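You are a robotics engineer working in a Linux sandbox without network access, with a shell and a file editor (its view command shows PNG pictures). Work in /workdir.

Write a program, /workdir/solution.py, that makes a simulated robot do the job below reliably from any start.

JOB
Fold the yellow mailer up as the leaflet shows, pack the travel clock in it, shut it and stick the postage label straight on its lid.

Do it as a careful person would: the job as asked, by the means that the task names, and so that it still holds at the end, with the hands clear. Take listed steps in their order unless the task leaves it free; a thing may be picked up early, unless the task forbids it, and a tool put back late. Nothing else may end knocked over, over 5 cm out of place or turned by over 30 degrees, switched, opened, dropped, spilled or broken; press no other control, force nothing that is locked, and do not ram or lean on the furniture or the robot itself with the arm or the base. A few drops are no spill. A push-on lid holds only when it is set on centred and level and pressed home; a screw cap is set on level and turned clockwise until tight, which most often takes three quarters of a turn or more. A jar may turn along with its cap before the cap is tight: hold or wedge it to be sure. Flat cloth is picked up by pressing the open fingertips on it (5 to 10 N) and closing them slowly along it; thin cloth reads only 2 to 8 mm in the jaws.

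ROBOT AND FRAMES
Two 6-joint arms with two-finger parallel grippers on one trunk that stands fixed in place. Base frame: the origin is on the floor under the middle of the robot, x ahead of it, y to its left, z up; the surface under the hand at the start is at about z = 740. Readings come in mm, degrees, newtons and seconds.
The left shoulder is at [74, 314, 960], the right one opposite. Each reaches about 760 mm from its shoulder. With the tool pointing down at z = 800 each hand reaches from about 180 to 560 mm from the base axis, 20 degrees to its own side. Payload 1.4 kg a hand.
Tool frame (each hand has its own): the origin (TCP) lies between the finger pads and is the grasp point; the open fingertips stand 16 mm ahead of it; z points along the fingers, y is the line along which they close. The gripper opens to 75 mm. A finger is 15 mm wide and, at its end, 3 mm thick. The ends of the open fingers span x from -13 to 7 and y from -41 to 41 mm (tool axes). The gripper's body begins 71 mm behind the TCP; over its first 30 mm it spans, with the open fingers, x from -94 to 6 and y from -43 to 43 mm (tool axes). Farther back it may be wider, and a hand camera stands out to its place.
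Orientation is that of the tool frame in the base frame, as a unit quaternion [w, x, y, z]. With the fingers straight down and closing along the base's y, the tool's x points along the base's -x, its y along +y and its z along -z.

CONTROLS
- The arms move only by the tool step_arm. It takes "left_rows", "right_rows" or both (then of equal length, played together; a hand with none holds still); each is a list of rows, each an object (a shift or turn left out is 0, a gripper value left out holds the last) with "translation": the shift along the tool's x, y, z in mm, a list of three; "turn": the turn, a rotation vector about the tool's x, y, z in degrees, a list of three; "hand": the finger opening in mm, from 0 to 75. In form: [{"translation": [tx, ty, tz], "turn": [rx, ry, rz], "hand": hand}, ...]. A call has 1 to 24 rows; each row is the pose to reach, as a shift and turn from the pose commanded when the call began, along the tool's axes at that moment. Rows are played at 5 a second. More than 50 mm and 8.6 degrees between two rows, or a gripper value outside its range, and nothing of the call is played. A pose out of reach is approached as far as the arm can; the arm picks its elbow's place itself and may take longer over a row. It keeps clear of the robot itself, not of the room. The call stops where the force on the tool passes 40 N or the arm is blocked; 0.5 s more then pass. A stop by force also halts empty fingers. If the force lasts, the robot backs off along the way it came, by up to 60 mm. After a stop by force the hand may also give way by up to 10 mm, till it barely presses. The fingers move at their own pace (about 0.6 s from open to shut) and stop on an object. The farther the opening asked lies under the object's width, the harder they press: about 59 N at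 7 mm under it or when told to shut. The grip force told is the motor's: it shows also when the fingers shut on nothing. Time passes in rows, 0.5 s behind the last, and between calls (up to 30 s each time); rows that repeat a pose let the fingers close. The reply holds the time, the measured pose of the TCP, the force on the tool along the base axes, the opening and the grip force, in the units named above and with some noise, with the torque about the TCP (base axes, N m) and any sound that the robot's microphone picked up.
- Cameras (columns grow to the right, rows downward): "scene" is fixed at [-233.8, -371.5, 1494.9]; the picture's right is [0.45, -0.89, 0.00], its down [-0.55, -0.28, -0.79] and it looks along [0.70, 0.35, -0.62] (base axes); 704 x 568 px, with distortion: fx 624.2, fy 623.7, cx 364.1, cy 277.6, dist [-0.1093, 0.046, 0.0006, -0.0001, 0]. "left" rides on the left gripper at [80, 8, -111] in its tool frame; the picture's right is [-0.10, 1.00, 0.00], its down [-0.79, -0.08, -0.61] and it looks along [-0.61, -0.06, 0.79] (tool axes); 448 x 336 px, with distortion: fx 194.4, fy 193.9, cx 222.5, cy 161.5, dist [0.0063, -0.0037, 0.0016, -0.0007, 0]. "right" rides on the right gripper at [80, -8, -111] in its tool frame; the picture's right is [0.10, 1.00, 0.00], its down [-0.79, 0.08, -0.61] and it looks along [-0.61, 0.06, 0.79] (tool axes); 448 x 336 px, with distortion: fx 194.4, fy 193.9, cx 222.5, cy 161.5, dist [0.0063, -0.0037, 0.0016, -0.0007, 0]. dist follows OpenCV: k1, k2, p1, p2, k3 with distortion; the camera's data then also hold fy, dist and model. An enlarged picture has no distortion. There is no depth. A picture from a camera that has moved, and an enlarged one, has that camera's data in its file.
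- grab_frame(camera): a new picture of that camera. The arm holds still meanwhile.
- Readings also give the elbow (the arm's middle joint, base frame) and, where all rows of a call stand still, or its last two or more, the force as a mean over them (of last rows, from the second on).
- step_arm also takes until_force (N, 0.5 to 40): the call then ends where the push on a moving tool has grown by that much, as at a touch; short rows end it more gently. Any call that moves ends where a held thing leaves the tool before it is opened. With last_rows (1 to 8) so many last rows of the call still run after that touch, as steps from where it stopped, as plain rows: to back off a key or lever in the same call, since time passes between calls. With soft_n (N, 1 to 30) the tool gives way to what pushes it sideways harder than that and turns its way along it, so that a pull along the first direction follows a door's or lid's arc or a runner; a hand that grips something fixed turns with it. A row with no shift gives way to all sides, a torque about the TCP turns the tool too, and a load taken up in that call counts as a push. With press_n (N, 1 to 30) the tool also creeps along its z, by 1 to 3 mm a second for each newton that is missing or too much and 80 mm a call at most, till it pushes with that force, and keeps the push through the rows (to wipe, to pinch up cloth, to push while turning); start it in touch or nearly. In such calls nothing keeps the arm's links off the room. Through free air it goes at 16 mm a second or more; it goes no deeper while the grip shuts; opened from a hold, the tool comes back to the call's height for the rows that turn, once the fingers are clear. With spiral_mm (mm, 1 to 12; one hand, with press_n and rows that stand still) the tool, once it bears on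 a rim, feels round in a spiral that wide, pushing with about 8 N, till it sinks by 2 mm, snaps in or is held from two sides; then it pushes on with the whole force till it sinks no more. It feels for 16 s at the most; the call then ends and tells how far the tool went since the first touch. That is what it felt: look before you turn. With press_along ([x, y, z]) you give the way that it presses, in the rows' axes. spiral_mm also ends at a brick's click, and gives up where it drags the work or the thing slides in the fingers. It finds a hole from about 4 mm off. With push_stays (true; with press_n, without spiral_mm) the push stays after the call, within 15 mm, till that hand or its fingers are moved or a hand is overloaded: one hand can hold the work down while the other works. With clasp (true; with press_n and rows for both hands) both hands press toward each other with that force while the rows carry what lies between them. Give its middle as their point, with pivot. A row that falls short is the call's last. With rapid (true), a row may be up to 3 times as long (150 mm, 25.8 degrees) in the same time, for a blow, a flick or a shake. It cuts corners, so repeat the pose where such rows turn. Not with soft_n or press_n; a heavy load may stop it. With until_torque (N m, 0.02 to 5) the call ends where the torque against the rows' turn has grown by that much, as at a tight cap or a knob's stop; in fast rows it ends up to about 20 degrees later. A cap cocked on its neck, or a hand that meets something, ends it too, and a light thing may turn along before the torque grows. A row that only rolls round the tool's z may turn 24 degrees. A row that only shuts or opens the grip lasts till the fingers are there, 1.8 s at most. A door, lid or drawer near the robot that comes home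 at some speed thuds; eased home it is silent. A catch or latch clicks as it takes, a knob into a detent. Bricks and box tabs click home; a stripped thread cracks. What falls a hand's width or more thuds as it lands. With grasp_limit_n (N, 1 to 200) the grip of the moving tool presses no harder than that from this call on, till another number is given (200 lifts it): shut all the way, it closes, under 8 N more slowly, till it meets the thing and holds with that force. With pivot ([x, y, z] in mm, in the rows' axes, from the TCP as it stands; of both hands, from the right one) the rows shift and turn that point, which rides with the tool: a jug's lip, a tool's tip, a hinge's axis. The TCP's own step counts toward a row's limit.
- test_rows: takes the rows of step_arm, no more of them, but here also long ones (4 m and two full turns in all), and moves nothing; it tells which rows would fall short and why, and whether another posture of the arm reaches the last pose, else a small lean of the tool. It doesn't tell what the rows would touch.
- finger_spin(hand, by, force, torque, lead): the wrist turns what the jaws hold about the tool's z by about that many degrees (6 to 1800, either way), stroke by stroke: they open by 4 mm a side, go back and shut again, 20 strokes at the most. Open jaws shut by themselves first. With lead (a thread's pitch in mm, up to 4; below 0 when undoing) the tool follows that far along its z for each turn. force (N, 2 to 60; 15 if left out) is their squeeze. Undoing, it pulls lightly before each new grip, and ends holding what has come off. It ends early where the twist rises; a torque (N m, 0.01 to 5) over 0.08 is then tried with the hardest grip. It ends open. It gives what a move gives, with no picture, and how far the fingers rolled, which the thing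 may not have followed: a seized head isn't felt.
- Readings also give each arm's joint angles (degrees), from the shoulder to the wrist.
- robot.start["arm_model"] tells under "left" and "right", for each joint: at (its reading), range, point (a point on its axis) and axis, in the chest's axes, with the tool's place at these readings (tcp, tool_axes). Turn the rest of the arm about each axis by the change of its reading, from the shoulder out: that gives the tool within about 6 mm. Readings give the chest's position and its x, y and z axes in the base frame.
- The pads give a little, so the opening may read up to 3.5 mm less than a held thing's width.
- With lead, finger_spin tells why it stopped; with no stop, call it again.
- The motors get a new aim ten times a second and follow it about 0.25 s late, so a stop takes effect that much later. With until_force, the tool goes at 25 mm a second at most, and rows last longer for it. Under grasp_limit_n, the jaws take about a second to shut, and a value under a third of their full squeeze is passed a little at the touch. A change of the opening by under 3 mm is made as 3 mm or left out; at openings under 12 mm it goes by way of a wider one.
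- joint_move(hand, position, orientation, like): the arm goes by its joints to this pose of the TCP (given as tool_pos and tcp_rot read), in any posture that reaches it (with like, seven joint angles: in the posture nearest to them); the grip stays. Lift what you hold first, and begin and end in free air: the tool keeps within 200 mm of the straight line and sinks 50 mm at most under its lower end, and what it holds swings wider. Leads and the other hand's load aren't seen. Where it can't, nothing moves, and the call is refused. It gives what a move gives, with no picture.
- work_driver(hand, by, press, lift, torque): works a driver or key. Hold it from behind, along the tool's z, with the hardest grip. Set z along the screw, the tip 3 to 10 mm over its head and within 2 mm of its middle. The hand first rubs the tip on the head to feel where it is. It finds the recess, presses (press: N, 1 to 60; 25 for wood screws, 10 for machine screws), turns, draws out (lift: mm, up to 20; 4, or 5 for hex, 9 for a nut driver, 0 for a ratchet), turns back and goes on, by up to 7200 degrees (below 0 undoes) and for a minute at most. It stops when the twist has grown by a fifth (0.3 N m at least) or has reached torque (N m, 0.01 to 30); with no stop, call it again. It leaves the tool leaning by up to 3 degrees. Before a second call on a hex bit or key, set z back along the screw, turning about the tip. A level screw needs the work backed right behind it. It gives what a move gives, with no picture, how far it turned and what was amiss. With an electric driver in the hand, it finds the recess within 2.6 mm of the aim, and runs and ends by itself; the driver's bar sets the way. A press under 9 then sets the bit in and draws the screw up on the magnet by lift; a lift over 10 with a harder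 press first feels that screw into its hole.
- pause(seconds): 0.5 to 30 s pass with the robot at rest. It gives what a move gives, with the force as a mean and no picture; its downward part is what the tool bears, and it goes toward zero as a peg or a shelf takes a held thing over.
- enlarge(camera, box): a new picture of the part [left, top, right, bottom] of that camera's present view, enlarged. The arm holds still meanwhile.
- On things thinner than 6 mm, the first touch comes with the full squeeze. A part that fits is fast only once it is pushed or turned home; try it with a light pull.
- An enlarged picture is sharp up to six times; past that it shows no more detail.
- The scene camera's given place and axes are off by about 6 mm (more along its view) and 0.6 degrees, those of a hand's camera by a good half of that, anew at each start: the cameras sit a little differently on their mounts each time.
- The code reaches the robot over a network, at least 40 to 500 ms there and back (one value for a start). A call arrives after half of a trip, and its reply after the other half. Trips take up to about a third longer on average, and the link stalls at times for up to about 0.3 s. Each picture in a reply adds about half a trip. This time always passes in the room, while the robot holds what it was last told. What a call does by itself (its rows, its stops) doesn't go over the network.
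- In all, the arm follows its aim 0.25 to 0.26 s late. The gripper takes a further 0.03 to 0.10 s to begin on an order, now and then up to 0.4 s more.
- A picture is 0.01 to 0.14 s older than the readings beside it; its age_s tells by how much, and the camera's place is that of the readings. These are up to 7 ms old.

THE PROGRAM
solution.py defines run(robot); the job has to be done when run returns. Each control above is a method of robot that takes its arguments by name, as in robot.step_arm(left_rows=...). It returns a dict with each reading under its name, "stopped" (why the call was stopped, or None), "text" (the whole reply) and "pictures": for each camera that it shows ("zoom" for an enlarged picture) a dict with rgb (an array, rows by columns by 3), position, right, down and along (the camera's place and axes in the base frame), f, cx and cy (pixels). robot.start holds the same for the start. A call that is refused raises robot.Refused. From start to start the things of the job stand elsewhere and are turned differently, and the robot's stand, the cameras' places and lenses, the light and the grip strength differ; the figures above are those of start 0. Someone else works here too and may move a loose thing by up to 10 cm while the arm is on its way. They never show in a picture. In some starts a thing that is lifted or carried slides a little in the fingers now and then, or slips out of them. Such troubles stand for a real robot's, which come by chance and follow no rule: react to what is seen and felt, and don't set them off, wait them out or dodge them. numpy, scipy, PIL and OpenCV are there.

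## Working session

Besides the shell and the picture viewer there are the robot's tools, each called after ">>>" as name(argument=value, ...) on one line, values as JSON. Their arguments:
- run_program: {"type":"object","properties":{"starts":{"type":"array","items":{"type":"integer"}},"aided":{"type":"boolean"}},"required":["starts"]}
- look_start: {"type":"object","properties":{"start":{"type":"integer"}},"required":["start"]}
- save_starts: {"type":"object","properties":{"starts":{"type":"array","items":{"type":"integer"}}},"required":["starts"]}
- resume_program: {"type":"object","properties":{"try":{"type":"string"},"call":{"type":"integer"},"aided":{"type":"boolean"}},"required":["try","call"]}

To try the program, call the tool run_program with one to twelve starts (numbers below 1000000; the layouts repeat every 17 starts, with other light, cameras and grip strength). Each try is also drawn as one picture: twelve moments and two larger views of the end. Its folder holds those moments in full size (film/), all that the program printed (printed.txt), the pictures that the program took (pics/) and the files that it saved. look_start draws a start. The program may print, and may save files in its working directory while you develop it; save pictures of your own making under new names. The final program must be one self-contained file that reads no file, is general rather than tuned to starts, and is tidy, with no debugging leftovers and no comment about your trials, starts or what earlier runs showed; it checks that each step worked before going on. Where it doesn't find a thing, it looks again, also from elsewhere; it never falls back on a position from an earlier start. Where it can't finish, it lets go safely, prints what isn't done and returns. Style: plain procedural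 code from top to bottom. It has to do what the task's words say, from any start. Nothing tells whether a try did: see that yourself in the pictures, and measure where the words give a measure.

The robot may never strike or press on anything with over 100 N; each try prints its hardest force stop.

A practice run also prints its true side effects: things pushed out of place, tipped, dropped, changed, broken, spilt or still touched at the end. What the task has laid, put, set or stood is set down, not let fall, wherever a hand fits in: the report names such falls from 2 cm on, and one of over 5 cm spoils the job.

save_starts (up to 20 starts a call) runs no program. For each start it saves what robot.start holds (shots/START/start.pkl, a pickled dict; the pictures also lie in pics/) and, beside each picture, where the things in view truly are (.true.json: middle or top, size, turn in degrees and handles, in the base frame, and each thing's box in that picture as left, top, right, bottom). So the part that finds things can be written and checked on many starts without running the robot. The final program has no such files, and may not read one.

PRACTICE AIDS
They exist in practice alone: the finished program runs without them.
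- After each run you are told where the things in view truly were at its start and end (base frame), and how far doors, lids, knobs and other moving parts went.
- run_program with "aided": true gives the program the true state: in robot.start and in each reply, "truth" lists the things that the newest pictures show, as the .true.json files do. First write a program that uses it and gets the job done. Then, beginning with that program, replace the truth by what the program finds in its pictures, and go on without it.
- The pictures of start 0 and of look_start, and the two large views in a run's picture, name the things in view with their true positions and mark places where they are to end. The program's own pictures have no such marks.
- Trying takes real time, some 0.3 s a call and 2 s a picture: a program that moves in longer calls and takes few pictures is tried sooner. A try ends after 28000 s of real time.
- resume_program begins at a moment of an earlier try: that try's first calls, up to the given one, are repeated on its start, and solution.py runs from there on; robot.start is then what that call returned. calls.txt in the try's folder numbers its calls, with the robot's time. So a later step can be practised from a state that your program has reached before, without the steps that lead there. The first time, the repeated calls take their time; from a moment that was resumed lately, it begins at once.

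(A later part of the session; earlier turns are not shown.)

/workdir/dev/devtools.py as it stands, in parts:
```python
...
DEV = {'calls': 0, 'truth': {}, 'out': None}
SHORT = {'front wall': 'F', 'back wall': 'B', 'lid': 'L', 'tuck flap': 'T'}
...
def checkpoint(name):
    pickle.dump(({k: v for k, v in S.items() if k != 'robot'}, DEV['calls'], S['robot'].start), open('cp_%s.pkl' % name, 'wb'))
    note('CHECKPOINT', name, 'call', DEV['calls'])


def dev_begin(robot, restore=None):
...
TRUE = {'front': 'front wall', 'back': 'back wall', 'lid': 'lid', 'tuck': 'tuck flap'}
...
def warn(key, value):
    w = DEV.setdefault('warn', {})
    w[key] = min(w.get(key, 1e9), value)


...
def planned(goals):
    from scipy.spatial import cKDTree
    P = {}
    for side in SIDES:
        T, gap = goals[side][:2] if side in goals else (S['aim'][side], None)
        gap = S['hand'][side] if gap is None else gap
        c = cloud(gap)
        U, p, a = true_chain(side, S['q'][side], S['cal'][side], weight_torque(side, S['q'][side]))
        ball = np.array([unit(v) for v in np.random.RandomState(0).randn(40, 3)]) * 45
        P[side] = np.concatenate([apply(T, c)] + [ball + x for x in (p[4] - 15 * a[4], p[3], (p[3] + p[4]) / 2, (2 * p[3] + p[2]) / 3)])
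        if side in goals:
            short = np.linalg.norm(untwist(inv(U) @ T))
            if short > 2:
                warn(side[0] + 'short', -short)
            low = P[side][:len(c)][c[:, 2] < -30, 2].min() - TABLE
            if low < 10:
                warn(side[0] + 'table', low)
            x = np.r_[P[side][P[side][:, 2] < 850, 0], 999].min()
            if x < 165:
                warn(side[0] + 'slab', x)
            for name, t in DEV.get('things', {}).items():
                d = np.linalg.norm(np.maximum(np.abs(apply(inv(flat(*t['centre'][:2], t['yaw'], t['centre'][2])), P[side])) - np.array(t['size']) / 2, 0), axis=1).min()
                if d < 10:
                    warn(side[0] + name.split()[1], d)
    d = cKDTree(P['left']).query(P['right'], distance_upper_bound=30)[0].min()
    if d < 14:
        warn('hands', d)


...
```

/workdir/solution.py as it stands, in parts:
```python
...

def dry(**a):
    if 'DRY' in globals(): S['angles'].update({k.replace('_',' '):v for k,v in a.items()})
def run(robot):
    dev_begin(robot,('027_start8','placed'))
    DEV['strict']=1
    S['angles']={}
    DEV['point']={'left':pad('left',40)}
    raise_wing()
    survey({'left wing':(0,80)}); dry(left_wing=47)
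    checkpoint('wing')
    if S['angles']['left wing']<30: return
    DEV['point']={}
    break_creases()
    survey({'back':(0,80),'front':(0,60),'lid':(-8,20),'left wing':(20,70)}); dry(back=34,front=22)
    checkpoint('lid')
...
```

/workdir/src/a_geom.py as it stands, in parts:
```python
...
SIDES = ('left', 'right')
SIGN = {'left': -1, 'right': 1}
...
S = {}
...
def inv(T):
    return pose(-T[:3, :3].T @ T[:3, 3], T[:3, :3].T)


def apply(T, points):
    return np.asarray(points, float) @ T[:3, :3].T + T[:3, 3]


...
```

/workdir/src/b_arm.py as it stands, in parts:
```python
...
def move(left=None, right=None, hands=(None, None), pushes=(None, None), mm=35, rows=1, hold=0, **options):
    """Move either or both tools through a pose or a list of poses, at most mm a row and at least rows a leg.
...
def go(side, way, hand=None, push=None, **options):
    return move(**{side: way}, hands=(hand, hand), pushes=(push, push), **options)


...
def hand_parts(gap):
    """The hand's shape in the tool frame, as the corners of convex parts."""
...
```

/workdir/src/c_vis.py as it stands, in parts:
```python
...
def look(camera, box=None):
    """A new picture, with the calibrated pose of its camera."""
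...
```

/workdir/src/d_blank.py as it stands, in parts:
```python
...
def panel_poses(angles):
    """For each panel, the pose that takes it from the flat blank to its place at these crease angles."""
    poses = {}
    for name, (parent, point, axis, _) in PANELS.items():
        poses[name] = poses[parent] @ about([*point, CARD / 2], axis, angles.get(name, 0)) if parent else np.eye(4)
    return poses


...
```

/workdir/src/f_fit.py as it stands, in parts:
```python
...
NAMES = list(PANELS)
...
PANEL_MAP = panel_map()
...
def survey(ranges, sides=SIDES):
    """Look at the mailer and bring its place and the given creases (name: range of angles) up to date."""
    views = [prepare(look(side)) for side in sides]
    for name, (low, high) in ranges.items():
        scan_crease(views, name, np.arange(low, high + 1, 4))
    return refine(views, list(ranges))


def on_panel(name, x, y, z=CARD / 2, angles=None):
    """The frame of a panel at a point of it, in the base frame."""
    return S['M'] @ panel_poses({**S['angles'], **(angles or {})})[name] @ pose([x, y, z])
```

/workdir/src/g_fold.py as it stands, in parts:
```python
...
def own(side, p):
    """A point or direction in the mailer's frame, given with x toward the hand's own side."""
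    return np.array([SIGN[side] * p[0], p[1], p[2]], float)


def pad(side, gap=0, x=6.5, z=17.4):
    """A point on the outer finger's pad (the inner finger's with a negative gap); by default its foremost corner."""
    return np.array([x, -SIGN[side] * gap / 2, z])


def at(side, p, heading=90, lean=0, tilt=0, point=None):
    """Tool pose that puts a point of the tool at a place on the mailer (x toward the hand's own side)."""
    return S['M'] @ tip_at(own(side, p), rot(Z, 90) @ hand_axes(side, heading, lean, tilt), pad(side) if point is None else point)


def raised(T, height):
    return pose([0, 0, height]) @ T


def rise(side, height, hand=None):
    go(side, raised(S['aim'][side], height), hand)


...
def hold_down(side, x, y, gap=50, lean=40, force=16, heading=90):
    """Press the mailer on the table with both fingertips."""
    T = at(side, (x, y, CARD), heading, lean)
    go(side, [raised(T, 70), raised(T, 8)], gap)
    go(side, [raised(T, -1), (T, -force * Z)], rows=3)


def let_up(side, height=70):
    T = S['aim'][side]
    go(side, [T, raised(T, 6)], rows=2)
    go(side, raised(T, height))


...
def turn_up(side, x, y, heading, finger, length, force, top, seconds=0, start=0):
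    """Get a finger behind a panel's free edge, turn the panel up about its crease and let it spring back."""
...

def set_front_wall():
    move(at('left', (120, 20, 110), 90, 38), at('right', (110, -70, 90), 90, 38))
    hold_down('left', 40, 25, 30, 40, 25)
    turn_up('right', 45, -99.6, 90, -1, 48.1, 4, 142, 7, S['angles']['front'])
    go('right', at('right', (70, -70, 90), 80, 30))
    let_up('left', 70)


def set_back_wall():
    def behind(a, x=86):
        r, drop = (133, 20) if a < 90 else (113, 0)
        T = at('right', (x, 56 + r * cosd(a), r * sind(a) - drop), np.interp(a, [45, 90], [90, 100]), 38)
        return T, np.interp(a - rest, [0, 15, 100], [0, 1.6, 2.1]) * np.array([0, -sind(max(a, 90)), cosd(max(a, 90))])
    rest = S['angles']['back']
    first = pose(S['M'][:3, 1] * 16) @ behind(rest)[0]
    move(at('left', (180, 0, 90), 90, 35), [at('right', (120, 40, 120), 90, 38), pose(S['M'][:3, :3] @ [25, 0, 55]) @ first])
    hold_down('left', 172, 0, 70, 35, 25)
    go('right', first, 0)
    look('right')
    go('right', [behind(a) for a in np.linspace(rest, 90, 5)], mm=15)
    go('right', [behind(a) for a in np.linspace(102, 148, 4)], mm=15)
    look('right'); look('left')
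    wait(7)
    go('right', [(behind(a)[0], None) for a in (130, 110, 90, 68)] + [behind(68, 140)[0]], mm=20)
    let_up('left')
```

```bash
cd /workdir && ./nt
```

```text
runs/036_start8
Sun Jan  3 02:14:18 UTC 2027
#62 t86 L(-160.3 115.9 77.1) e(-0.9 2.4 0.5) f(0.3 -0.0 -0) o75.1 R(55.6 151.1 93.4) e(0.1 1.1 -1.5) f(0.4 -0.5 1) o75.1  M 356 56 742 y-92 t0 |  
#63 t88 R(30.7 153.8 13.4) e(0.2 -1.2 -2.5) f(0.5 -0.3 1) o69.9  |  
#64 t90 R(34.2 148.8 2.2) e(3.7 -6.2 -5.6) f(0.0 -0.3 -19) o69.9  |  
#65 t91 L(-124.2 155.4 9.1) e(-0.4 1.4 1.1) f(0.1 -0.0 -0) o40.0 R(34.0 148.2 1.9) e(3.6 -6.8 -5.9) f(0.1 -0.3 -19) o69.9  |  
#66 t93 L(-114.2 154.4 0.5) e(3.6 0.4 0.5) f(5.8 0.1 -3) o40.6  |  
#67 t95 L(-110.6 153.4 1.5) e(5.2 -0.6 1.5) f(5.8 0.3 0) o40.3  | lw=9 
#68 t99 L(-74.0 153.7 33.0) e(5.6 -0.3 1.3) f(2.2 1.1 -1) o40.3  | lw=97 
#69 t102 L(-130.5 150.2 14.4) e(-0.7 -3.8 -3.4) f(-0.0 -0.1 1) o40.0  | lw=48 
#70 t103 L(-131.1 157.9 70.1) e(-1.3 3.9 2.3) f(0.2 0.2 -0) o40.0  | lw=48 
#71 t105 R(29.1 154.9 17.3) e(-1.4 -0.1 3.5) f(-0.5 0.3 -1) o69.9  | lw=48 
#72 t106 R(31.2 155.1 78.9) e(0.7 0.1 1.1) f(-0.4 0.4 -1) o69.9  | lw=48 
  fit 0.78/272 d(-0.8 -0.5 0.3) lw=47/48
CHECKPOINT wing call 74
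#75 t108 L(-113.8 163.2 83.3) e(-1.2 3.8 2.2) f(0.2 0.1 -0) o40.0 R(26.1 -72.2 14.2) e(0.3 -2.2 -1.9) f(1.3 -0.2 2) o13.9  | lw=48 
#76 t110 R(29.9 -74.6 4.8) e(4.2 -4.6 -3.3) f(-0.3 -0.1 -20) o13.9  M 357 57 742 y-92 t0 | lw=48 
#77 t112 L(-88.0 157.7 12.4) e(-0.9 -0.3 -0.3) f(0.2 0.0 -0) o22.0 R(30.7 -75.6 4.4) e(4.9 -5.6 -3.7) f(-0.4 0.0 -20) o13.9  | lw=48 
#78 t114 L(-86.7 157.4 12.4) e(0.5 -0.6 -0.3) f(-0.2 0.3 -0) o2.0  | lw=46 
#79 t117 L(-87.5 88.9 154.2) e(-0.4 0.2 -3.4) f(-1.2 -1.5 2) o2.0  M 343 57 777 y-91 t43 | F=42 B=4 L=-2 lw=46 ro=2 
#81 t118 L(-89.0 141.1 82.7) e(-1.8 -0.5 -1.0) f(0.9 0.6 -0) o2.0  M 354 57 759 y-92 t20 | F=20 B=1 L=-1 lw=47 ro=3 
#82 t120 R(27.9 -72.8 13.8) e(2.2 -2.8 -0.3) f(-1.0 0.3 -1) o13.9  M 354 57 759 y-92 t19 | F=19 B=1 L=-1 lw=47 ro=1 
#83 t121 R(24.1 -70.1 58.9) e(-1.6 -0.1 0.8) f(0.1 -0.1 0) o13.9  | F=19 B=1 L=-1 lw=47 ro=1 
#84 t122 L(-87.9 158.3 14.0) e(-0.7 0.3 1.3) f(0.6 0.0 -0) o2.0  M 357 56 742 y-92 t0 | F=19 lo=1 lw=46 ro=1 
#85 t124 L(-87.4 159.0 14.8) e(-0.2 1.0 2.1) f(0.6 -0.0 -0) o2.0 R(-3.6 3.1 13.4) e(0.6 -1.9 -2.7) f(0.8 -0.3 1) o49.9  M 358 56 742 y-92 t0 | F=19 lo=1 lw=46 ro=1 
#86 t125 R(0.1 0.1 5.5) e(4.4 -4.9 -2.6) f(-0.8 0.2 -16) o49.9  M 358 56 741 y-92 t0 | F=19 B=2 L=-1 lo=1 lw=47 ro=1 
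#87 t130 L(-87.5 82.7 101.0) e(-0.3 1.7 -3.4) f(-2.3 -3.9 3) o2.0 R(-0.3 -0.5 5.5) e(4.0 -5.5 -2.6) f(-0.7 0.2 -16) o49.9  M 358 56 741 y-91 t0 | F=19 B=66 L=2 lo=1 lw=46 ro=1 
#88 t132 L(-89.2 132.3 69.8) e(-2.0 0.0 -2.0) f(0.6 0.4 0) o2.0  | F=19 B=34 lo=1 lw=47 ro=1 
#89 t133 L(-89.2 132.7 70.8) e(-2.0 0.4 -0.9) f(0.8 0.8 -0) o22.0  | F=19 B=30 lo=1 lw=47 ro=1 
#90 t134 L(-126.5 108.3 105.1) e(0.4 0.1 -1.2) f(-0.6 -0.4 1) o22.0  | F=19 B=30 lo=1 lw=47 ro=1 
#91 t136 R(-2.6 1.4 13.1) e(1.6 -3.6 -1.0) f(-0.1 0.4 -0) o49.9  | F=19 B=30 lo=1 lw=47 ro=1 
#92 t137 R(-4.6 6.0 100.2) e(-0.3 1.0 2.1) f(-0.1 0.1 -1) o49.9  | F=19 B=30 lo=1 lw=47 ro=1 
  fit 0.83/294 d(0.8 1.9 -0.1) B=29/30 F=19/19 L=2/0 lw=49/47
CHECKPOINT lid call 94
#95 t140 L(-116.3 20.4 115.4) e(-0.6 0.4 0.3) f(0.2 0.2 -0) o22.0 R(109.1 -89.7 90.7) e(-0.9 0.3 0.7) f(0.2 -0.1 -0) o49.9  | F=19 lo=1 lw=47 ro=1 
#96 t142 L(-36.1 25.4 16.5) e(-0.1 0.4 0.2) f(0.5 0.2 -0) o30.2  | F=19 B=30 lo=1 lw=47 ro=1 
#97 t144 L(-40.3 18.6 2.4) e(-4.4 -6.4 -5.9) f(-0.3 -0.4 -23) o30.2  | F=19 B=30 lo=1 lw=47 ro=1 
#98 t145 R(46.6 -105.7 2.8) e(1.6 -2.1 -0.6) f(-1.1 1.0 -2) o40.0  | F=19 B=30 lo=1 lw=47 ro=1 
#99 t147 R(43.6 -85.5 12.3) e(-1.4 9.0 6.6) f(-1.4 4.9 -0) o40.3  | F=28 B=30 lo=1 lw=47 ro=1 
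#100 t152 R(46.5 -23.4 28.6) e(1.5 -0.6 2.1) f(-1.3 3.6 -6) o40.3  | F=135 B=30 lfe=-2 lw=47 rfe=-2 
#101 t160  | F=135 B=30 lfe=-2 lw=47 rfe=-2 
#102 t162 R(45.1 -103.3 32.3) e(0.1 -0.7 -0.3) f(-0.1 -0.1 -0) o40.0  | F=80 B=30 lfe=-1 lw=47 rfe=-1 
#103 t164 R(66.2 -90.2 89.6) e(-0.3 -0.5 -0.4) f(0.4 -0.1 0) o40.0  | F=80 B=30 lfe=-1 lw=47 rfe=-1 
#104 t165 L(-36.3 23.0 12.5) e(-0.4 -2.0 -1.7) f(-0.2 -0.0 1) o30.2  | F=80 B=30 lfe=-1 lw=47 rfe=-1 
#105 t166 L(-36.1 27.6 79.2) e(-0.2 2.6 0.9) f(0.4 0.1 -0) o30.2  | F=80 B=30 lfe=-1 lw=47 rfe=-1 
  fit 0.64/453 d(0.4 0.7 0.2) F=77/80
CHECKPOINT front call 107
#108 t169 L(-176.1 -1.7 95.6) e(-0.6 -1.7 0.8) f(0.1 0.4 -1) o30.2 R(108.9 187.6 104.2) e(2.2 -0.2 -1.2) f(-0.1 0.0 0) o40.0  | F=80 B=30 lfe=-1 lw=47 
#109 t171 L(-167.9 -0.4 15.1) e(-0.4 -0.4 -0.8) f(-0.2 -0.2 1) o70.2 R(108.6 188.5 104.8) e(1.8 0.7 -0.6) f(-0.1 0.1 -0) o40.0  | F=80 B=30 lfe=-1 lw=47 
#110 t172 L(-170.6 -4.9 3.9) e(-3.2 -4.9 -3.9) f(-0.2 -0.4 -23) o70.2  M 358 56 742 y-91 t0 | F=80 B=30 lfe=-1 lw=47 
#111 t173 R(81.2 185.7 50.0) e(-0.5 -2.2 -0.4) f(0.4 -0.3 0) o0.0  | F=80 B=30 lfe=-1 lw=47 !rfeeder=6
#113 t177 R(80.7 54.0 122.9) e(-1.1 -1.3 4.8) f(-0.2 -1.6 -2) o0.0  | B=85 L=9 lfe=-1 lw=47 rw=1 !rfeeder=6
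#114 t180 R(82.2 -43.0 64.7) e(0.4 -2.4 -0.3) f(0.3 -1.1 -2) o0.0  | F=75 L=18 lfe=-1 lbe=-3 lw=34 rfe=-1 rbe=-3 rw=7 
#117 t187  | L=16 lfe=-1 lbe=-6 lw=34 rfe=-1 rbe=-6 rw=6 
#118 t190 R(137.0 104.1 107.5) e(1.2 -1.3 -0.9) f(-0.3 0.1 0) o0.0  | L=6 lfe=-1 lbe=-1 lw=37 rbe=-1 rw=1 
#119 t192 L(-168.2 0.2 12.8) e(-0.8 0.2 -1.1) f(-0.0 0.1 0) o70.2  M 358 56 741 y-91 t0 | L=6 lfe=-1 lbe=-1 lw=37 rbe=-1 rw=1 
#120 t193 L(-169.1 2.7 78.6) e(-1.6 2.7 0.7) f(0.7 0.7 -1) o70.2  | L=6 lfe=-1 lbe=-1 lw=37 rbe=-1 rw=1 
  fit 0.43/583 d(0.5 -0.8 0.2) B=79/ L=9/6 lw=35/37 rw=1/1
CHECKPOINT back call 122
```

```bash
cd /workdir && ./show - all 80-130 3 448
```

```text
(no output)
```

View /workdir/pics/m.png

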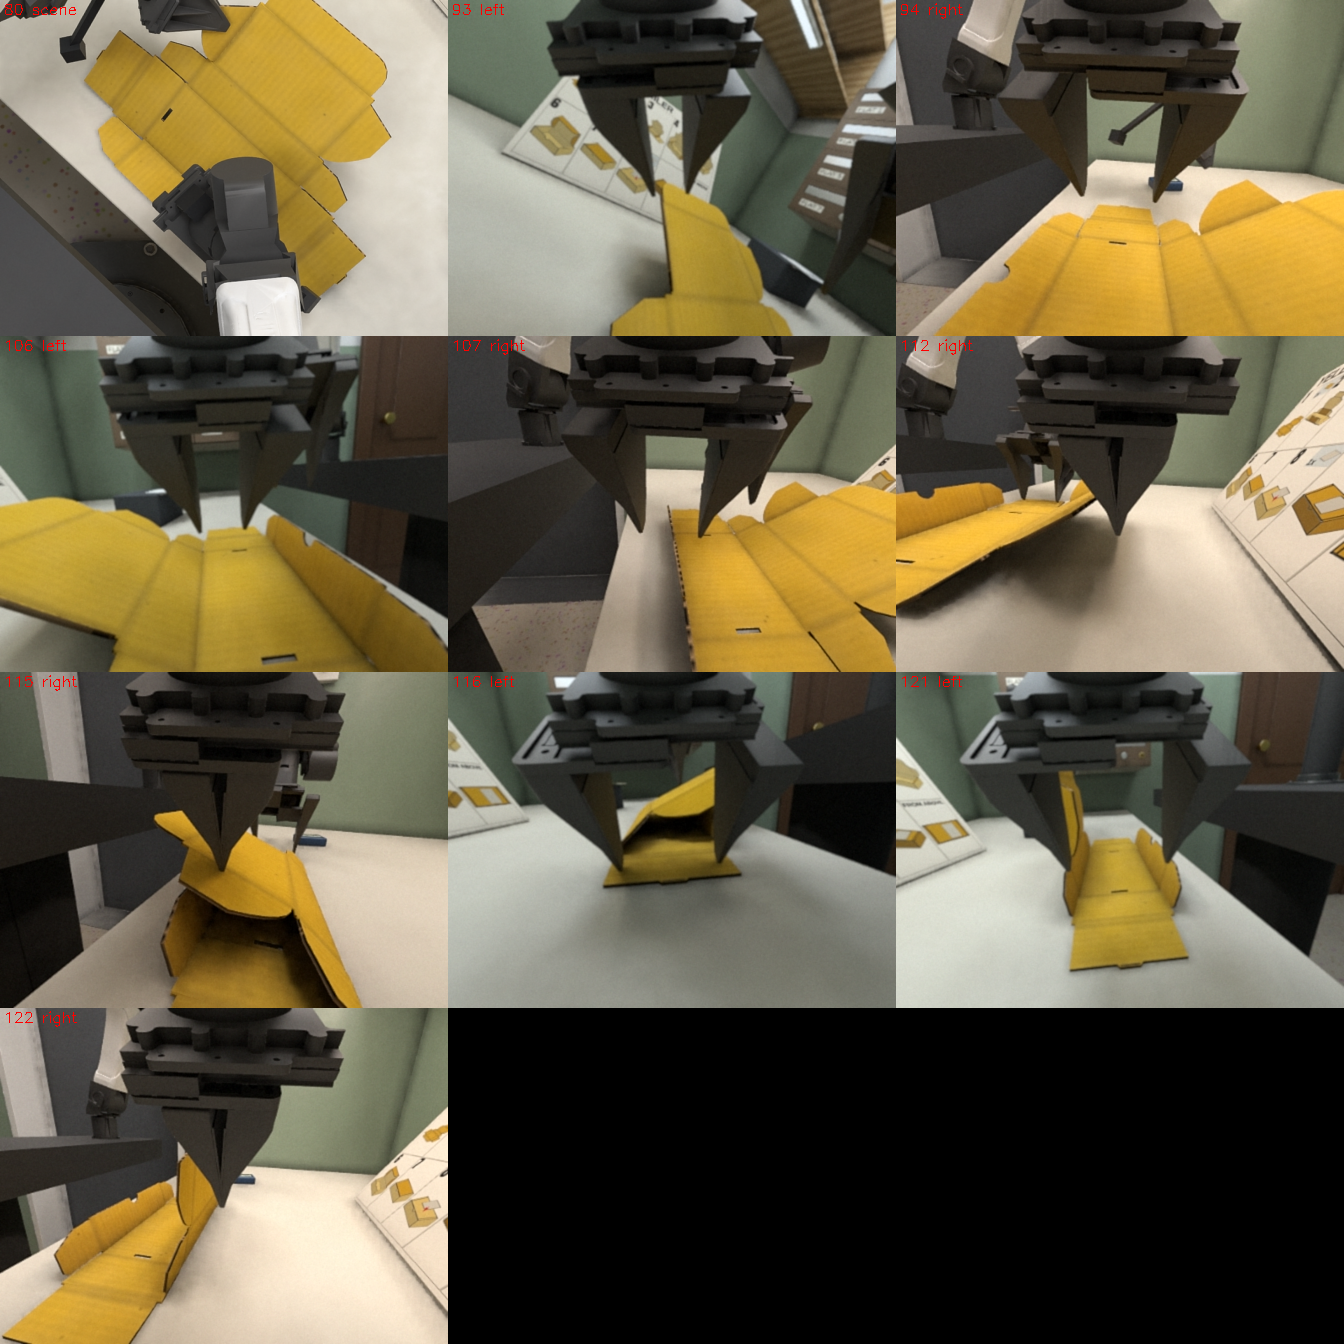

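```bash
cd /workdir && python3 - <<'E'
s=open('dev/devtools.py').read()
s=s.replace('''            for name, t in DEV.get('things', {}).items():''','''            if 'DRY' in globals():
                from scipy.spatial import ConvexHull
                if ('hull', round(gap)) not in DEV:
                    DEV['hull', round(gap)] = [ConvexHull(part).equations for part in hand_parts(gap)]
                for name, U in panel_poses(S['angles']).items():
                    if ('grid', name) not in DEV:
                        r, k = np.nonzero(PANEL_MAP[::3, ::3] == NAMES.index(name))
                        DEV['grid', name] = np.c_[k * 3 - 250, r * 3 - 250, np.full(len(r), 1.5)]
                    g = apply(inv(T) @ S['M'] @ U, DEV['grid', name])
                    depth = min((g @ e[:, :3].T + e[:, 3]).max(1).min() for e in DEV['hull', round(gap)])
                    if depth < -1.6:
                        warn(side[0] + ':' + (SHORT[TRUE[name]] if name in TRUE else name), depth)
            for name, t in DEV.get('things', {}).items():''')
s+='''

def dry(**a):
    if 'DRY' in globals():
        S['angles'].update({n: a[SHORT[TRUE[n]]] for n in TRUE if SHORT[TRUE[n]] in a})
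'''
open('dev/devtools.py','w').write(s)
s=open('src/g_fold.py').read()
s=s.replace("    look('right')\n","").replace("    look('right'); look('left')\n","").replace("np.linspace(102, 148, 4)","np.linspace(102, 143, 4)")
s=s.replace("""[behind(68, 140)[0]], mm=20)
    let_up('left')
""","""[behind(68, 140)[0]], mm=20)
""")
s=s.rstrip('\n')+'''


def fold_ear(side, wall):
    """Sweep an ear far past its right angle with the shut fingertips."""
    def stance(a, load=1, r=38):
        T = inv(S['M']) @ on_panel(name, SIGN[side] * (84.9 + r), 68 * way, -3, {name: a})
        posture = (0, np.interp(a, [0, 50], [0, 38]), 26) if wall == 'back' else (80, 22, 0)
        return at(side, own(side, T[:3, 3]), *posture, pad(side, x=3)), load * np.interp(a, [0, 15, 130], [0, 1, 1.5]) * T[:3, 2]
    name, way = '%s %s ear' % (side, wall), 1 if wall == 'back' else -1
    first = stance(-12, 0, 41)[0]
    go(side, [raised(first, 60), first], 0)
    look(side)
    go(side, [stance(a) for a in (0, 20, 40, 60, 80, 100, 120, 138)], rows=2, hold=8)
    look(side)
    go(side, [stance(115, .5), stance(90, 0), stance(65, 0), stance(45, 0), raised(stance(45)[0], 60)])


'''
open('src/g_fold.py','w').write(s)
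E
cat > dev/x.py <<'E'
def run(robot):
    dev_begin(robot,('036_start8','front'))
    DEV['strict']=1
    set_back_wall()
    survey({'back':(50,96),'lid':(-8,20),'left wing':(20,70),'right wing':(-8,20)}); dry(B=80,L=4)
    checkpoint('back')
    fold_ear('right','back'); dry(rbe=75)
    fold_ear('right','front'); dry(rfe=75)
    let_up('left')
    hold_down('right',50,-12,40,25,16,70)
    fold_ear('left','front'); dry(lfe=75)
    fold_ear('left','back'); dry(lbe=75)
    go('left',at('left',(150,0,90),40,10))
    survey({s+' '+w+' ear':(20,100) for s in SIDES for w in ('front','back')})
    checkpoint('ears')
E
./dry x
```

```text
run:4 set_back_wall:160 !r:rw=-3
run:7 fold_ear:176 !r:rbe=-2
run:8 fold_ear:176 !r:rfe=-2
run:11 fold_ear:176 !l:lfe=-2 !hands=1
run:11 fold_ear:178 !hands=1
run:12 fold_ear:176 !l:lbe=-2 !l:lw=-7
run:12 fold_ear:178 !l:lw=-3
seconds 69.0
```

```bash
cd /workdir && sed -i "s/else (80, 22, 0)/else (80, np.interp(a, [40, 110], [22, 42]), 0)/" src/g_fold.py && sed -i "s/hold_down('right',50,-12,40,25,16,70)/hold_down('right',58,-12,40,30,16,70)/" dev/x.py && ./dry x && ./mk x
```

```text
run:4 set_back_wall:160 !r:rw=-3
run:7 fold_ear:176 !r:rbe=-2
run:8 fold_ear:176 !r:rfe=-2
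run:11 fold_ear:176 !l:lfe=-2
run:12 fold_ear:176 !l:lbe=-2 !l:lw=-7
run:12 fold_ear:178 !l:lw=-3
seconds 68.8
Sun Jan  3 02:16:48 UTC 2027
```

>>> resume_program(try="036_start8", call=107, aided=true)

```text
start 8: the program ran to its end; ended at 240 s after 38 calls; force stops 0; side effects: lp mailer is still touched; picture: runs/037_start8/film.png
truly, at the start (base frame, mm): yellow mailer middle [394.0, 2.0, 741.0], turned -104.0 degrees; travel clock middle [454.0, 381.0, 752.0], turned -168.0 degrees; yellow mailer inside top [398.0, 1.0, 743.0], turned -104.0 degrees; postage label middle [493.0, -245.0, 815.0], turned -107.0 degrees; yellow mailer right inner wall middle [353.0, -159.0, 741.0], turned to 0.0 degrees (shut 90.0, open 0.0); yellow mailer right wall top middle [360.0, -134.0, 741.0], turned to 0.0 degrees (shut 90.0, open 0.0); yellow mailer right front ear middle [296.0, -84.0, 741.0], turned to -0.0 degrees (shut 90.0, open 0.0); yellow mailer right outer wall middle [367.0, -107.0, 741.0], turned to -0.0 degrees (shut 90.0, open 0.0); yellow mailer right back ear middle [440.0, -120.0, 741.0], turned to 0.0 degrees (shut 90.0, open 0.0); yellow mailer front wall middle [321.0, 20.0, 741.0], turned to 0.0 degrees (shut 90.0, open 0.0); yellow mailer back wall middle [467.0, -17.0, 741.0], turned to -0.0 degrees (shut 90.0, open 0.0); yellow mailer right lid wing middle [517.0, -126.0, 741.0], turned to 0.0 degrees (shut 90.0, open 0.0); label feeder middle [532.0, -257.0, 777.0], turned -107.0 degrees; yellow mailer lid middle [539.0, -35.0, 741.0], turned to -0.0 degrees (shut 90.0, open 0.0); yellow mailer left front ear middle [348.0, 124.0, 741.0], turned to -0.0 degrees (shut 90.0, open 0.0); yellow mailer left outer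 wall middle [422.0, 111.0, 741.0], turned to -0.0 degrees (shut 90.0, open 0.0)
truly, at the end (base frame, mm): yellow mailer middle [370.0, 54.0, 741.0], turned -88.0 degrees; travel clock middle [454.0, 381.0, 752.0], turned -168.0 degrees; yellow mailer inside top [374.0, 54.0, 743.0], turned -88.0 degrees; postage label middle [493.0, -245.0, 815.0], turned -107.0 degrees; yellow mailer right front ear middle [317.0, -55.0, 763.0], turned to 7.2 degrees (shut 90.0, open 0.0); yellow mailer right outer wall middle [375.0, -59.0, 742.0], turned to 0.2 degrees (shut 90.0, open 0.0); yellow mailer front wall middle [310.0, 51.0, 763.0], turned to 66.9 degrees (shut 90.0, open 0.0); yellow mailer right back ear middle [417.0, -34.0, 772.0], turned to 78.5 degrees (shut 90.0, open 0.0); yellow mailer right wall top middle [376.0, -86.0, 742.0], turned to 1.2 degrees (shut 90.0, open 0.0); yellow mailer back wall middle [434.0, 56.0, 763.0], turned to 60.8 degrees (shut 90.0, open 0.0); yellow mailer left front ear middle [327.0, 141.0, 771.0], turned to 79.0 degrees (shut 90.0, open 0.0); yellow mailer left lid wing middle [455.0, 146.0, 834.0], turned to 46.6 degrees (shut 90.0, open 0.0); yellow mailer left wall top middle [365.0, 194.0, 742.0], turned to -0.2 degrees (shut 90.0, open 0.0); yellow mailer left inner wall middle [364.0, 220.0, 742.0], turned to 0.3 degrees (shut 90.0, open 0.0); yellow mailer left outer wall middle [366.0, 166.0, 742.0], turned to 0.1 degrees (shut 90.0, open 0.0); yellow mailer right inner wall middle [377.0, -112.0, 743.0], turned to 1.2 degrees (shut 90.0, open 0.0)
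truly, parts that move: yellow mailer right inner wall turns from 90 (shut) to 0 (open) degrees: 0 at the start, 0 to 1.4 on the way, 1.2 at the end; yellow mailer right wall top turns from 90 (shut) to 0 (open) degrees: 0 at the start, 0 to 1.3 on the way, 1.2 at the end; yellow mailer right front ear turns from 90 (shut) to 0 (open) degrees: -0 at the start, -2.1 to 7.5 on the way, 7.2 at the end; yellow mailer right outer wall turns from 90 (shut) to 0 (open) degrees: -0 at the start, -0.1 to 2.7 on the way, 0.2 at the end; yellow mailer right back ear turns from 90 (shut) to 0 (open) degrees: 0 at the start, -3.9 to 144.8 on the way, 78.5 at the end; yellow mailer front wall turns from 90 (shut) to 0 (open) degrees: 0 at the start, 0 to 135.4 on the way, 66.9 at the end; yellow mailer back wall turns from 90 (shut) to 0 (open) degrees: -0 at the start, -0 to 86 on the way, 60.8 at the end; yellow mailer right lid wing turns from 90 (shut) to 0 (open) degrees: 0 at the start, 0 to 3.9 on the way, 1.4 at the end
```

```bash
cd /workdir && ./nt | sed 's/ f([^)]*)//g' ; ./show - all 0-999 4 340
```

```text
runs/037_start8
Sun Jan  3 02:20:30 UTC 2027
#108 t169 L(-176.6 -1.2 95.6) e(-1.2 -1.2 0.7) o30.2 R(108.8 187.8 104.3) e(2.1 -0.1 -1.1) o40.0  M 358 56 741 y-91 t0 | B=30 lfe=-1 lw=47 
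#109 t170 L(-167.6 -1.0 15.0) e(-0.2 -1.0 -0.9) o70.2  | F=80 B=30 lfe=-1 lw=47 
#110 t172 L(-170.3 -4.5 4.3) e(-2.8 -4.5 -3.6) o70.2  M 358 56 742 y-91 t0 | F=80 B=30 lfe=-1 lw=47 
#111 t173 R(81.8 185.7 49.3) e(0.1 -2.2 -1.1) o0.0  | F=80 B=30 lfe=-1 lw=47 !rfeeder=6
#112 t177 R(81.3 51.8 119.4) e(-0.5 -3.4 1.3) o0.0  | B=86 L=8 lfe=-1 lw=47 !rfeeder=6
#113 t179 R(82.3 -36.8 73.5) e(0.5 -1.8 0.4) o0.0  | L=11 lfe=-1 lbe=-1 lw=47 rfe=-1 rbe=-1 rw=4 
#114 t186  | L=10 lfe=-1 lbe=-4 lw=47 rfe=-1 rbe=-4 rw=4 
#115 t189 R(136.9 104.7 107.7) e(1.2 -0.8 -0.7) o0.0  | L=1 lfe=-1 lbe=-1 lw=47 rbe=-1 rw=1 
  fit 0.51/461 d(-0.6 -0.6 0.0) B=78/ L=0/1 lw=64/47 rw=4/1
CHECKPOINT back call 117
#118 t194 L(-169.7 -3.8 4.3) e(-2.8 -4.5 -3.6) o70.2 R(126.9 69.7 14.1) e(2.2 -0.8 -2.2) o0.0  | lfe=-1 lbe=-1 lw=47 rfe=-1 rbe=-1 rw=1 
#120 t199 R(57.1 31.4 29.0) e(-3.8 3.3 2.9) o0.0  | F=80 B=70 lfe=-1 lbe=-1 rfe=-1 rbe=145 rw=1 
#122 t201 R(116.4 36.4 87.1) e(0.2 3.1 2.1) o0.0  | L=1 lfe=-1 lbe=-1 rfe=-1 rbe=79 rw=1 
#123 t204 R(122.1 -68.9 17.1) e(0.3 -1.5 0.0) o0.0  | F=80 lfe=-1 lbe=-1 lw=47 rfe=3 rbe=79 
#125 t210 L(-170.6 -3.2 4.2) e(-3.7 -3.9 -3.6) o70.2 R(65.4 -46.8 16.3) e(7.0 -19.8 -10.8) o0.0  M 363 56 742 y-90 t0 | F=103 B=70 lfe=-1 lbe=-1 rt=1 ri=1 rfe=8 rbe=79 
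#127 t212 R(111.6 -32.2 85.3) e(-1.2 -0.5 -0.0) o0.0  M 370 55 742 y-87 t0 | F=80 lfe=-1 lbe=-1 rt=1 ri=1 rfe=7 rbe=78 rw=1 
#128 t213 L(-166.9 3.2 15.2) e(0.0 2.5 1.3) o70.2 R(111.8 -32.8 85.0) e(-1.0 -1.1 -0.3) o0.0  M 370 54 742 y-87 t0 | F=80 lfe=-1 lbe=-1 lw=47 rt=1 ri=1 rfe=7 rbe=78 
#129 t214 L(-166.9 2.4 79.4) e(0.0 1.6 1.6) o70.2  | F=80 lfe=-1 lbe=-1 lw=47 rt=1 ri=1 rfe=7 rbe=78 
#130 t216 R(52.1 -10.0 14.7) e(-1.3 0.3 -0.8) o40.0  M 370 54 741 y-87 t0 | F=72 B=70 lfe=-1 lbe=-1 lw=47 rt=1 rfe=7 rbe=78 
#131 t217 R(55.0 -12.4 5.1) e(1.7 -2.1 -2.4) o40.0  | F=67 B=70 lbe=-1 lw=47 rt=1 ri=1 rfe=7 rbe=78 
#132 t219 L(-122.2 -70.8 17.8) e(-0.4 -3.4 0.7) o0.0  | F=67 B=70 lfe=-1 lbe=-1 rt=1 ri=1 rfe=7 rbe=78 
#134 t224 L(-58.7 -33.1 24.3) e(-0.3 -6.1 -2.8) o0.0  | F=67 B=70 lfe=146 lbe=-1 rt=1 ri=1 rfe=7 rbe=78 
#136 t226 L(-113.1 -29.2 87.4) e(-0.3 2.5 2.0) o0.0  M 370 54 741 y-88 t0 | F=67 B=70 lfe=79 lw=47 rt=1 ri=1 rfe=7 rbe=78 
#137 t230 L(-124.1 82.9 29.9) e(0.5 12.4 13.6) o0.0  | F=67 B=56 lbe=-9 lw=47 rt=1 ri=1 rfe=7 rbe=78 
#139 t234 L(-56.6 34.3 30.1) e(4.4 6.2 4.0) o0.0  | F=67 B=61 L=1 lfe=79 lbe=-1 lw=47 rt=1 rfe=7 rbe=78 
#140 t236  | F=67 B=61 L=1 lfe=79 lbe=-1 lw=47 rt=1 rfe=7 rbe=78 
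#142 t238 L(-116.2 35.4 86.1) e(0.0 2.1 1.1) o0.0  | F=67 B=61 lfe=79 lbe=-1 lw=47 rt=1 rfe=7 rbe=78 
#143 t240 L(-145.7 6.5 93.8) e(0.3 1.8 1.3) o0.0  | F=67 B=61 lfe=79 lw=47 rt=1 ri=1 rfe=7 rbe=78 
  fit 0.38/349 d(2.6 9.4 2.2) lfe=85/79 lbe=47/ rfe=20/7 rbe=31/78
CHECKPOINT ears call 145
```

View /workdir/pics/m.png

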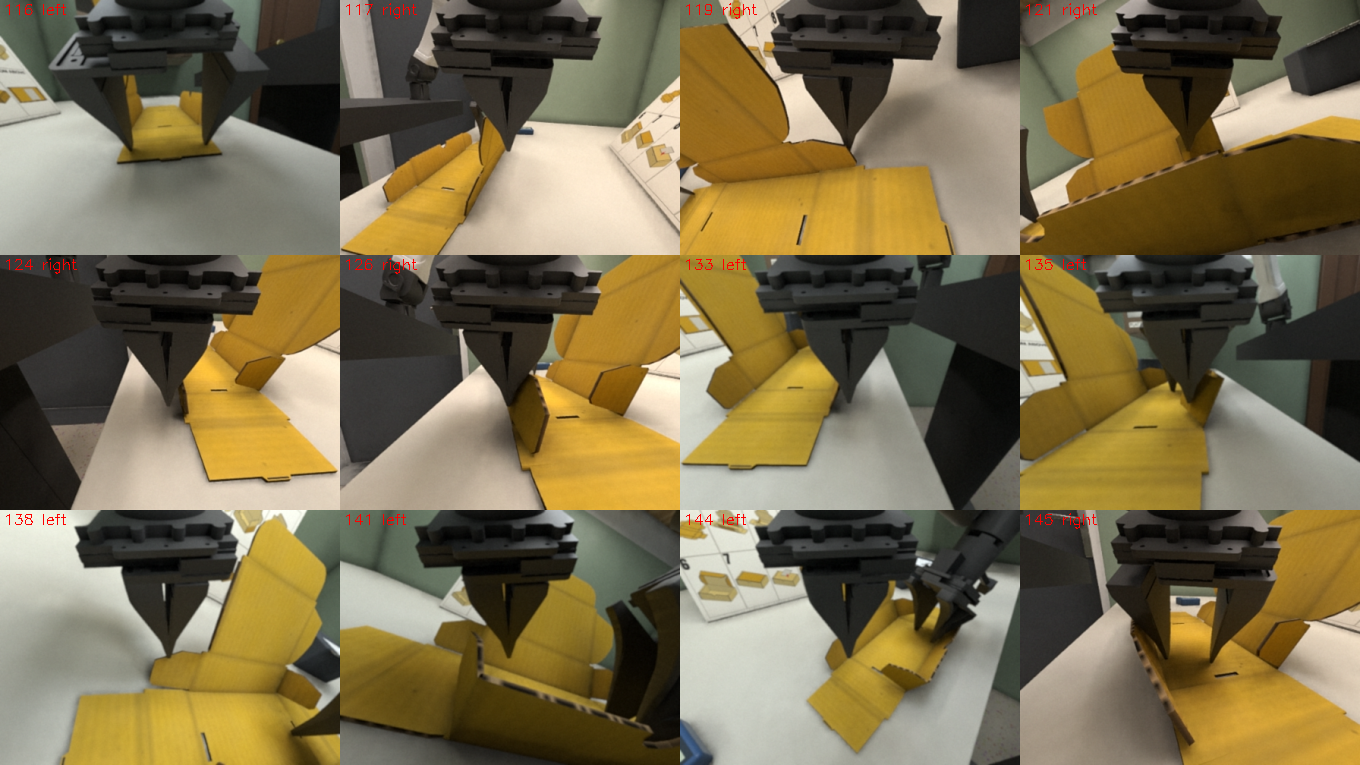

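```bash
cd /workdir && python3 - <<'E'
s=open('dev/devtools.py').read()
s=s.replace("if depth < -1.6:","if depth < 1.5:")
open('dev/devtools.py','w').write(s)
s=open('src/g_fold.py').read()
s=s.replace("np.linspace(102, 143, 4)","np.linspace(102, 155, 5)")
s=s.replace("""[behind(68, 140)[0]], mm=20)
""","""[behind(68, 140)[0]], mm=20)
    let_up('left')
""")
a=s.index('def set_front_wall'); b=s.index('def set_back_wall')
s=s[:a]+s[b:]
a=s.index('def fold_ear')
s=s[:a]+'''def watch(side):
    return at(side, (150, -15, 110), 70, 12)


def set_front_wall():
    move(at('left', (100, 0, 90), 90, 34), at('right', (90, -70, 90), 90, 38))
    hold_down('left', 42, 6, 14, 36, 25)
    turn_up('right', 45, -99.6, 90, -1, 48.1, 4, 146, 7, S['angles']['front'])
    rise('right', 60)


def fold_ear(side, wall):
    """Sweep an ear far past its right angle with the shut fingertips, low down so that its wall stays put."""
    def stance(a, load=1, r=39):
        T = inv(S['M']) @ on_panel(name, SIGN[side] * (84.9 + r), 66 * way, -3, {name: a})
        posture = (0, np.interp(a, [0, 50], [0, 38]), 26) if wall == 'back' else (80, np.interp(a, [40, 110], [22, 42]), np.interp(a, [50, 110], [-20, 0]))
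        return at(side, own(side, T[:3, 3]), *posture, pad(side, x=3)), load * np.interp(a, [0, 15, 130], [0, 1, 1.5]) * T[:3, 2]
    name, way = '%s %s ear' % (side, wall), 1 if wall == 'back' else -1
    first = stance(-8, 0, 60)[0]
    go(side, [raised(first, 60), first, stance(-10, 0)], 0)
    go(side, [stance(a) for a in (0, 20, 40, 60, 80, 100, 120, 136)], rows=2, hold=8)
    go(side, [stance(115, .5), stance(90, 0), stance(65, 0), stance(45, 0), raised(stance(45)[0], 60)])


def raise_side_wall(side):
    turn_up(side, 190.4, -26, 0, 1, 102.2, 1.1, 95, 2)
    rise(side, 60)


'''
open('src/g_fold.py','w').write(s)
E
cat > dev/x.py <<'E'
def run(robot):
    dev_begin(robot,('036_start8','lid'))
    DEV['strict']=1
    set_back_wall(); dry(B=80,L=4)
    move(watch('left'),watch('right'))
    survey({'back':(50,96),'lid':(-8,20),'left wing':(20,70),'right wing':(-8,20)})
    checkpoint('back')
    set_front_wall(); dry(F=80)
    go('right',watch('right'))
    survey({'front':(0,96)})
    checkpoint('front')
    fold_ear('right','front'); dry(rfe=75)
    fold_ear('right','back'); dry(rbe=75)
    let_up('left')
    move(watch('left'),watch('right'))
    survey({s+' '+w+' ear':(0,100) for s in ['right'] for w in ('front','back')})
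    hold_down('right',45,-8,30,32,20)
    fold_ear('left','front'); dry(lfe=75)
    fold_ear('left','back'); dry(lbe=75)
    go('left',watch('left'))
    survey({s+' '+w+' ear':(0,100) for s in ['left'] for w in ('front','back')})
    checkpoint('ears')
    DEV['point']={'left':pad('left',40)}
    raise_side_wall('left'); dry(lo=50)
    go('left',at('left',(170,-40,110),40,10))
    survey({'left outer':(0,90),'left top':(0,30)})
    checkpoint('side')
E
./dry x
```

```text
run:4 set_back_wall:150 hold_down:34 !l:li=1
run:4 set_back_wall:152 !r:L=-0 !r:rw=-3
run:8 set_front_wall:164 !l:lw=-4
run:8 set_front_wall:165 hold_down:33 !l:lw=-6
run:8 set_front_wall:165 hold_down:34 !l:lw=-6 !l:floor=1
run:8 set_front_wall:166 turn_up:74 !r:F=-1
run:12 fold_ear:179 !r:rfe=-2
run:13 fold_ear:179 !r:rbe=-2
run:14 let_up:39 !l:lw=-6
run:14 let_up:40 !l:lw=-5
run:17 hold_down:34 !r:floor=1
run:18 fold_ear:179 !l:lfe=-2
run:19 fold_ear:179 !l:lbe=-2 !l:lw=-7
run:19 fold_ear:180 !l:lw=-4
run:24 raise_side_wall:184 turn_up:68 catch_edge:51 !l:li=-1
run:24 raise_side_wall:184 turn_up:68 catch_edge:52 !l:li=0 !lslab=158
run:24 raise_side_wall:184 turn_up:74 !lslab=158
run:24 raise_side_wall:184 turn_up:77 !lslab=159
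seconds 121.4
```

```bash
cd /workdir && sed -i "s/hold_down('left', 42, 6, 14, 36, 25)/hold_down('left', 42, 11, 14, 36, 25, 70)/; s/move(at('left', (100, 0, 90), 90, 34), at/move(at('left', (100, -20, 90), 70, 34), at/; s/190.4, -26, 0, 1/191, -16, 0, 1/" src/g_fold.py && ./dry x | grep -E 'lw|slab|hands|short' ; ./mk x
```

```text
run:8 set_front_wall:165 hold_down:33 !l:lw=-1
run:8 set_front_wall:165 hold_down:34 !l:lw=-1 !l:floor=1
run:14 let_up:39 !l:floor=1 !l:lw=-1
run:14 let_up:40 !l:lw=0
run:19 fold_ear:179 !l:lbe=-2 !l:lw=-7
run:19 fold_ear:180 !l:lw=-4
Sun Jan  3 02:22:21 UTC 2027
```

>>> resume_program(try="036_start8", call=94, aided=true)

```text
start 8: the program crashed; ended at 197 s after 27 calls; force stops 1, the hardest at 52 N; side effects: lp mailer is still touched; picture: runs/038_start8/film.png
truly, at the start (base frame, mm): yellow mailer middle [394.0, 2.0, 741.0], turned -104.0 degrees; travel clock middle [454.0, 381.0, 752.0], turned -168.0 degrees; yellow mailer inside top [398.0, 1.0, 743.0], turned -104.0 degrees; postage label middle [493.0, -245.0, 815.0], turned -107.0 degrees; yellow mailer right inner wall middle [353.0, -159.0, 741.0], turned to 0.0 degrees (shut 90.0, open 0.0); yellow mailer right wall top middle [360.0, -134.0, 741.0], turned to 0.0 degrees (shut 90.0, open 0.0); yellow mailer right front ear middle [296.0, -84.0, 741.0], turned to -0.0 degrees (shut 90.0, open 0.0); yellow mailer right outer wall middle [367.0, -107.0, 741.0], turned to -0.0 degrees (shut 90.0, open 0.0); yellow mailer right back ear middle [440.0, -120.0, 741.0], turned to 0.0 degrees (shut 90.0, open 0.0); yellow mailer front wall middle [321.0, 20.0, 741.0], turned to 0.0 degrees (shut 90.0, open 0.0); yellow mailer back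 wall middle [467.0, -17.0, 741.0], turned to -0.0 degrees (shut 90.0, open 0.0); yellow mailer right lid wing middle [517.0, -126.0, 741.0], turned to 0.0 degrees (shut 90.0, open 0.0); label feeder middle [532.0, -257.0, 777.0], turned -107.0 degrees; yellow mailer lid middle [539.0, -35.0, 741.0], turned to -0.0 degrees (shut 90.0, open 0.0); yellow mailer left front ear middle [348.0, 124.0, 741.0], turned to -0.0 degrees (shut 90.0, open 0.0); yellow mailer left outer wall middle [422.0, 111.0, 741.0], turned to -0.0 degrees (shut 90.0, open 0.0)
truly, at the end (base frame, mm): yellow mailer middle [350.0, 59.0, 741.0], turned -97.0 degrees; travel clock middle [454.0, 381.0, 752.0], turned -168.0 degrees; yellow mailer inside top [354.0, 59.0, 743.0], turned -97.0 degrees; postage label middle [493.0, -245.0, 815.0], turned -107.0 degrees; yellow mailer right wall top middle [334.0, -79.0, 742.0], turned to -0.4 degrees (shut 90.0, open 0.0); yellow mailer right inner wall middle [331.0, -106.0, 742.0], turned to 0.4 degrees (shut 90.0, open 0.0); yellow mailer right front ear middle [265.0, -38.0, 747.0], turned to 0.0 degrees (shut 90.0, open 0.0); yellow mailer right outer wall middle [337.0, -52.0, 742.0], turned to 0.1 degrees (shut 90.0, open 0.0); yellow mailer back wall middle [419.0, 51.0, 758.0], turned to 43.7 degrees (shut 90.0, open 0.0); yellow mailer left outer wall middle [363.0, 171.0, 742.0], turned to 1.0 degrees (shut 90.0, open 0.0); yellow mailer left back ear middle [430.0, 158.0, 757.0], turned to -0.3 degrees (shut 90.0, open 0.0); yellow mailer left lid wing middle [439.0, 138.0, 827.0], turned to 48.0 degrees (shut 90.0, open 0.0); yellow mailer left wall top middle [367.0, 198.0, 742.0], turned to -0.1 degrees (shut 90.0, open 0.0);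 yellow mailer lid middle [441.0, 49.0, 824.0], turned to 40.4 degrees (shut 90.0, open 0.0); yellow mailer front wall middle [276.0, 68.0, 747.0], turned to 13.4 degrees (shut 90.0, open 0.0); yellow mailer left front ear middle [290.0, 174.0, 747.0], turned to 0.0 degrees (shut 90.0, open 0.0)
truly, parts that move: yellow mailer right inner wall turns from 90 (shut) to 0 (open) degrees: 0 at the start, 0 to 0.4 on the way, 0.4 at the end; yellow mailer right wall top turns from 90 (shut) to 0 (open) degrees: 0 at the start, -0.4 to 0.2 on the way, -0.4 at the end; yellow mailer right front ear turns from 90 (shut) to 0 (open) degrees: -0 at the start, -0 to 0.1 on the way, 0 at the end; yellow mailer right outer wall turns from 90 (shut) to 0 (open) degrees: -0 at the start, -0 to 2.7 on the way, 0.1 at the end; yellow mailer right back ear turns from 90 (shut) to 0 (open) degrees: 0 at the start, -6.7 to 0.1 on the way, -0.9 at the end; yellow mailer front wall turns from 90 (shut) to 0 (open) degrees: 0 at the start, 0 to 42.3 on the way, 13.4 at the end; yellow mailer back wall turns from 90 (shut) to 0 (open) degrees: -0 at the start, -0 to 87.6 on the way, 43.7 at the end; yellow mailer right lid wing turns from 90 (shut) to 0 (open) degrees: 0 at the start, 0 to 5.1 on the way, 1.5 at the end
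stopped
```

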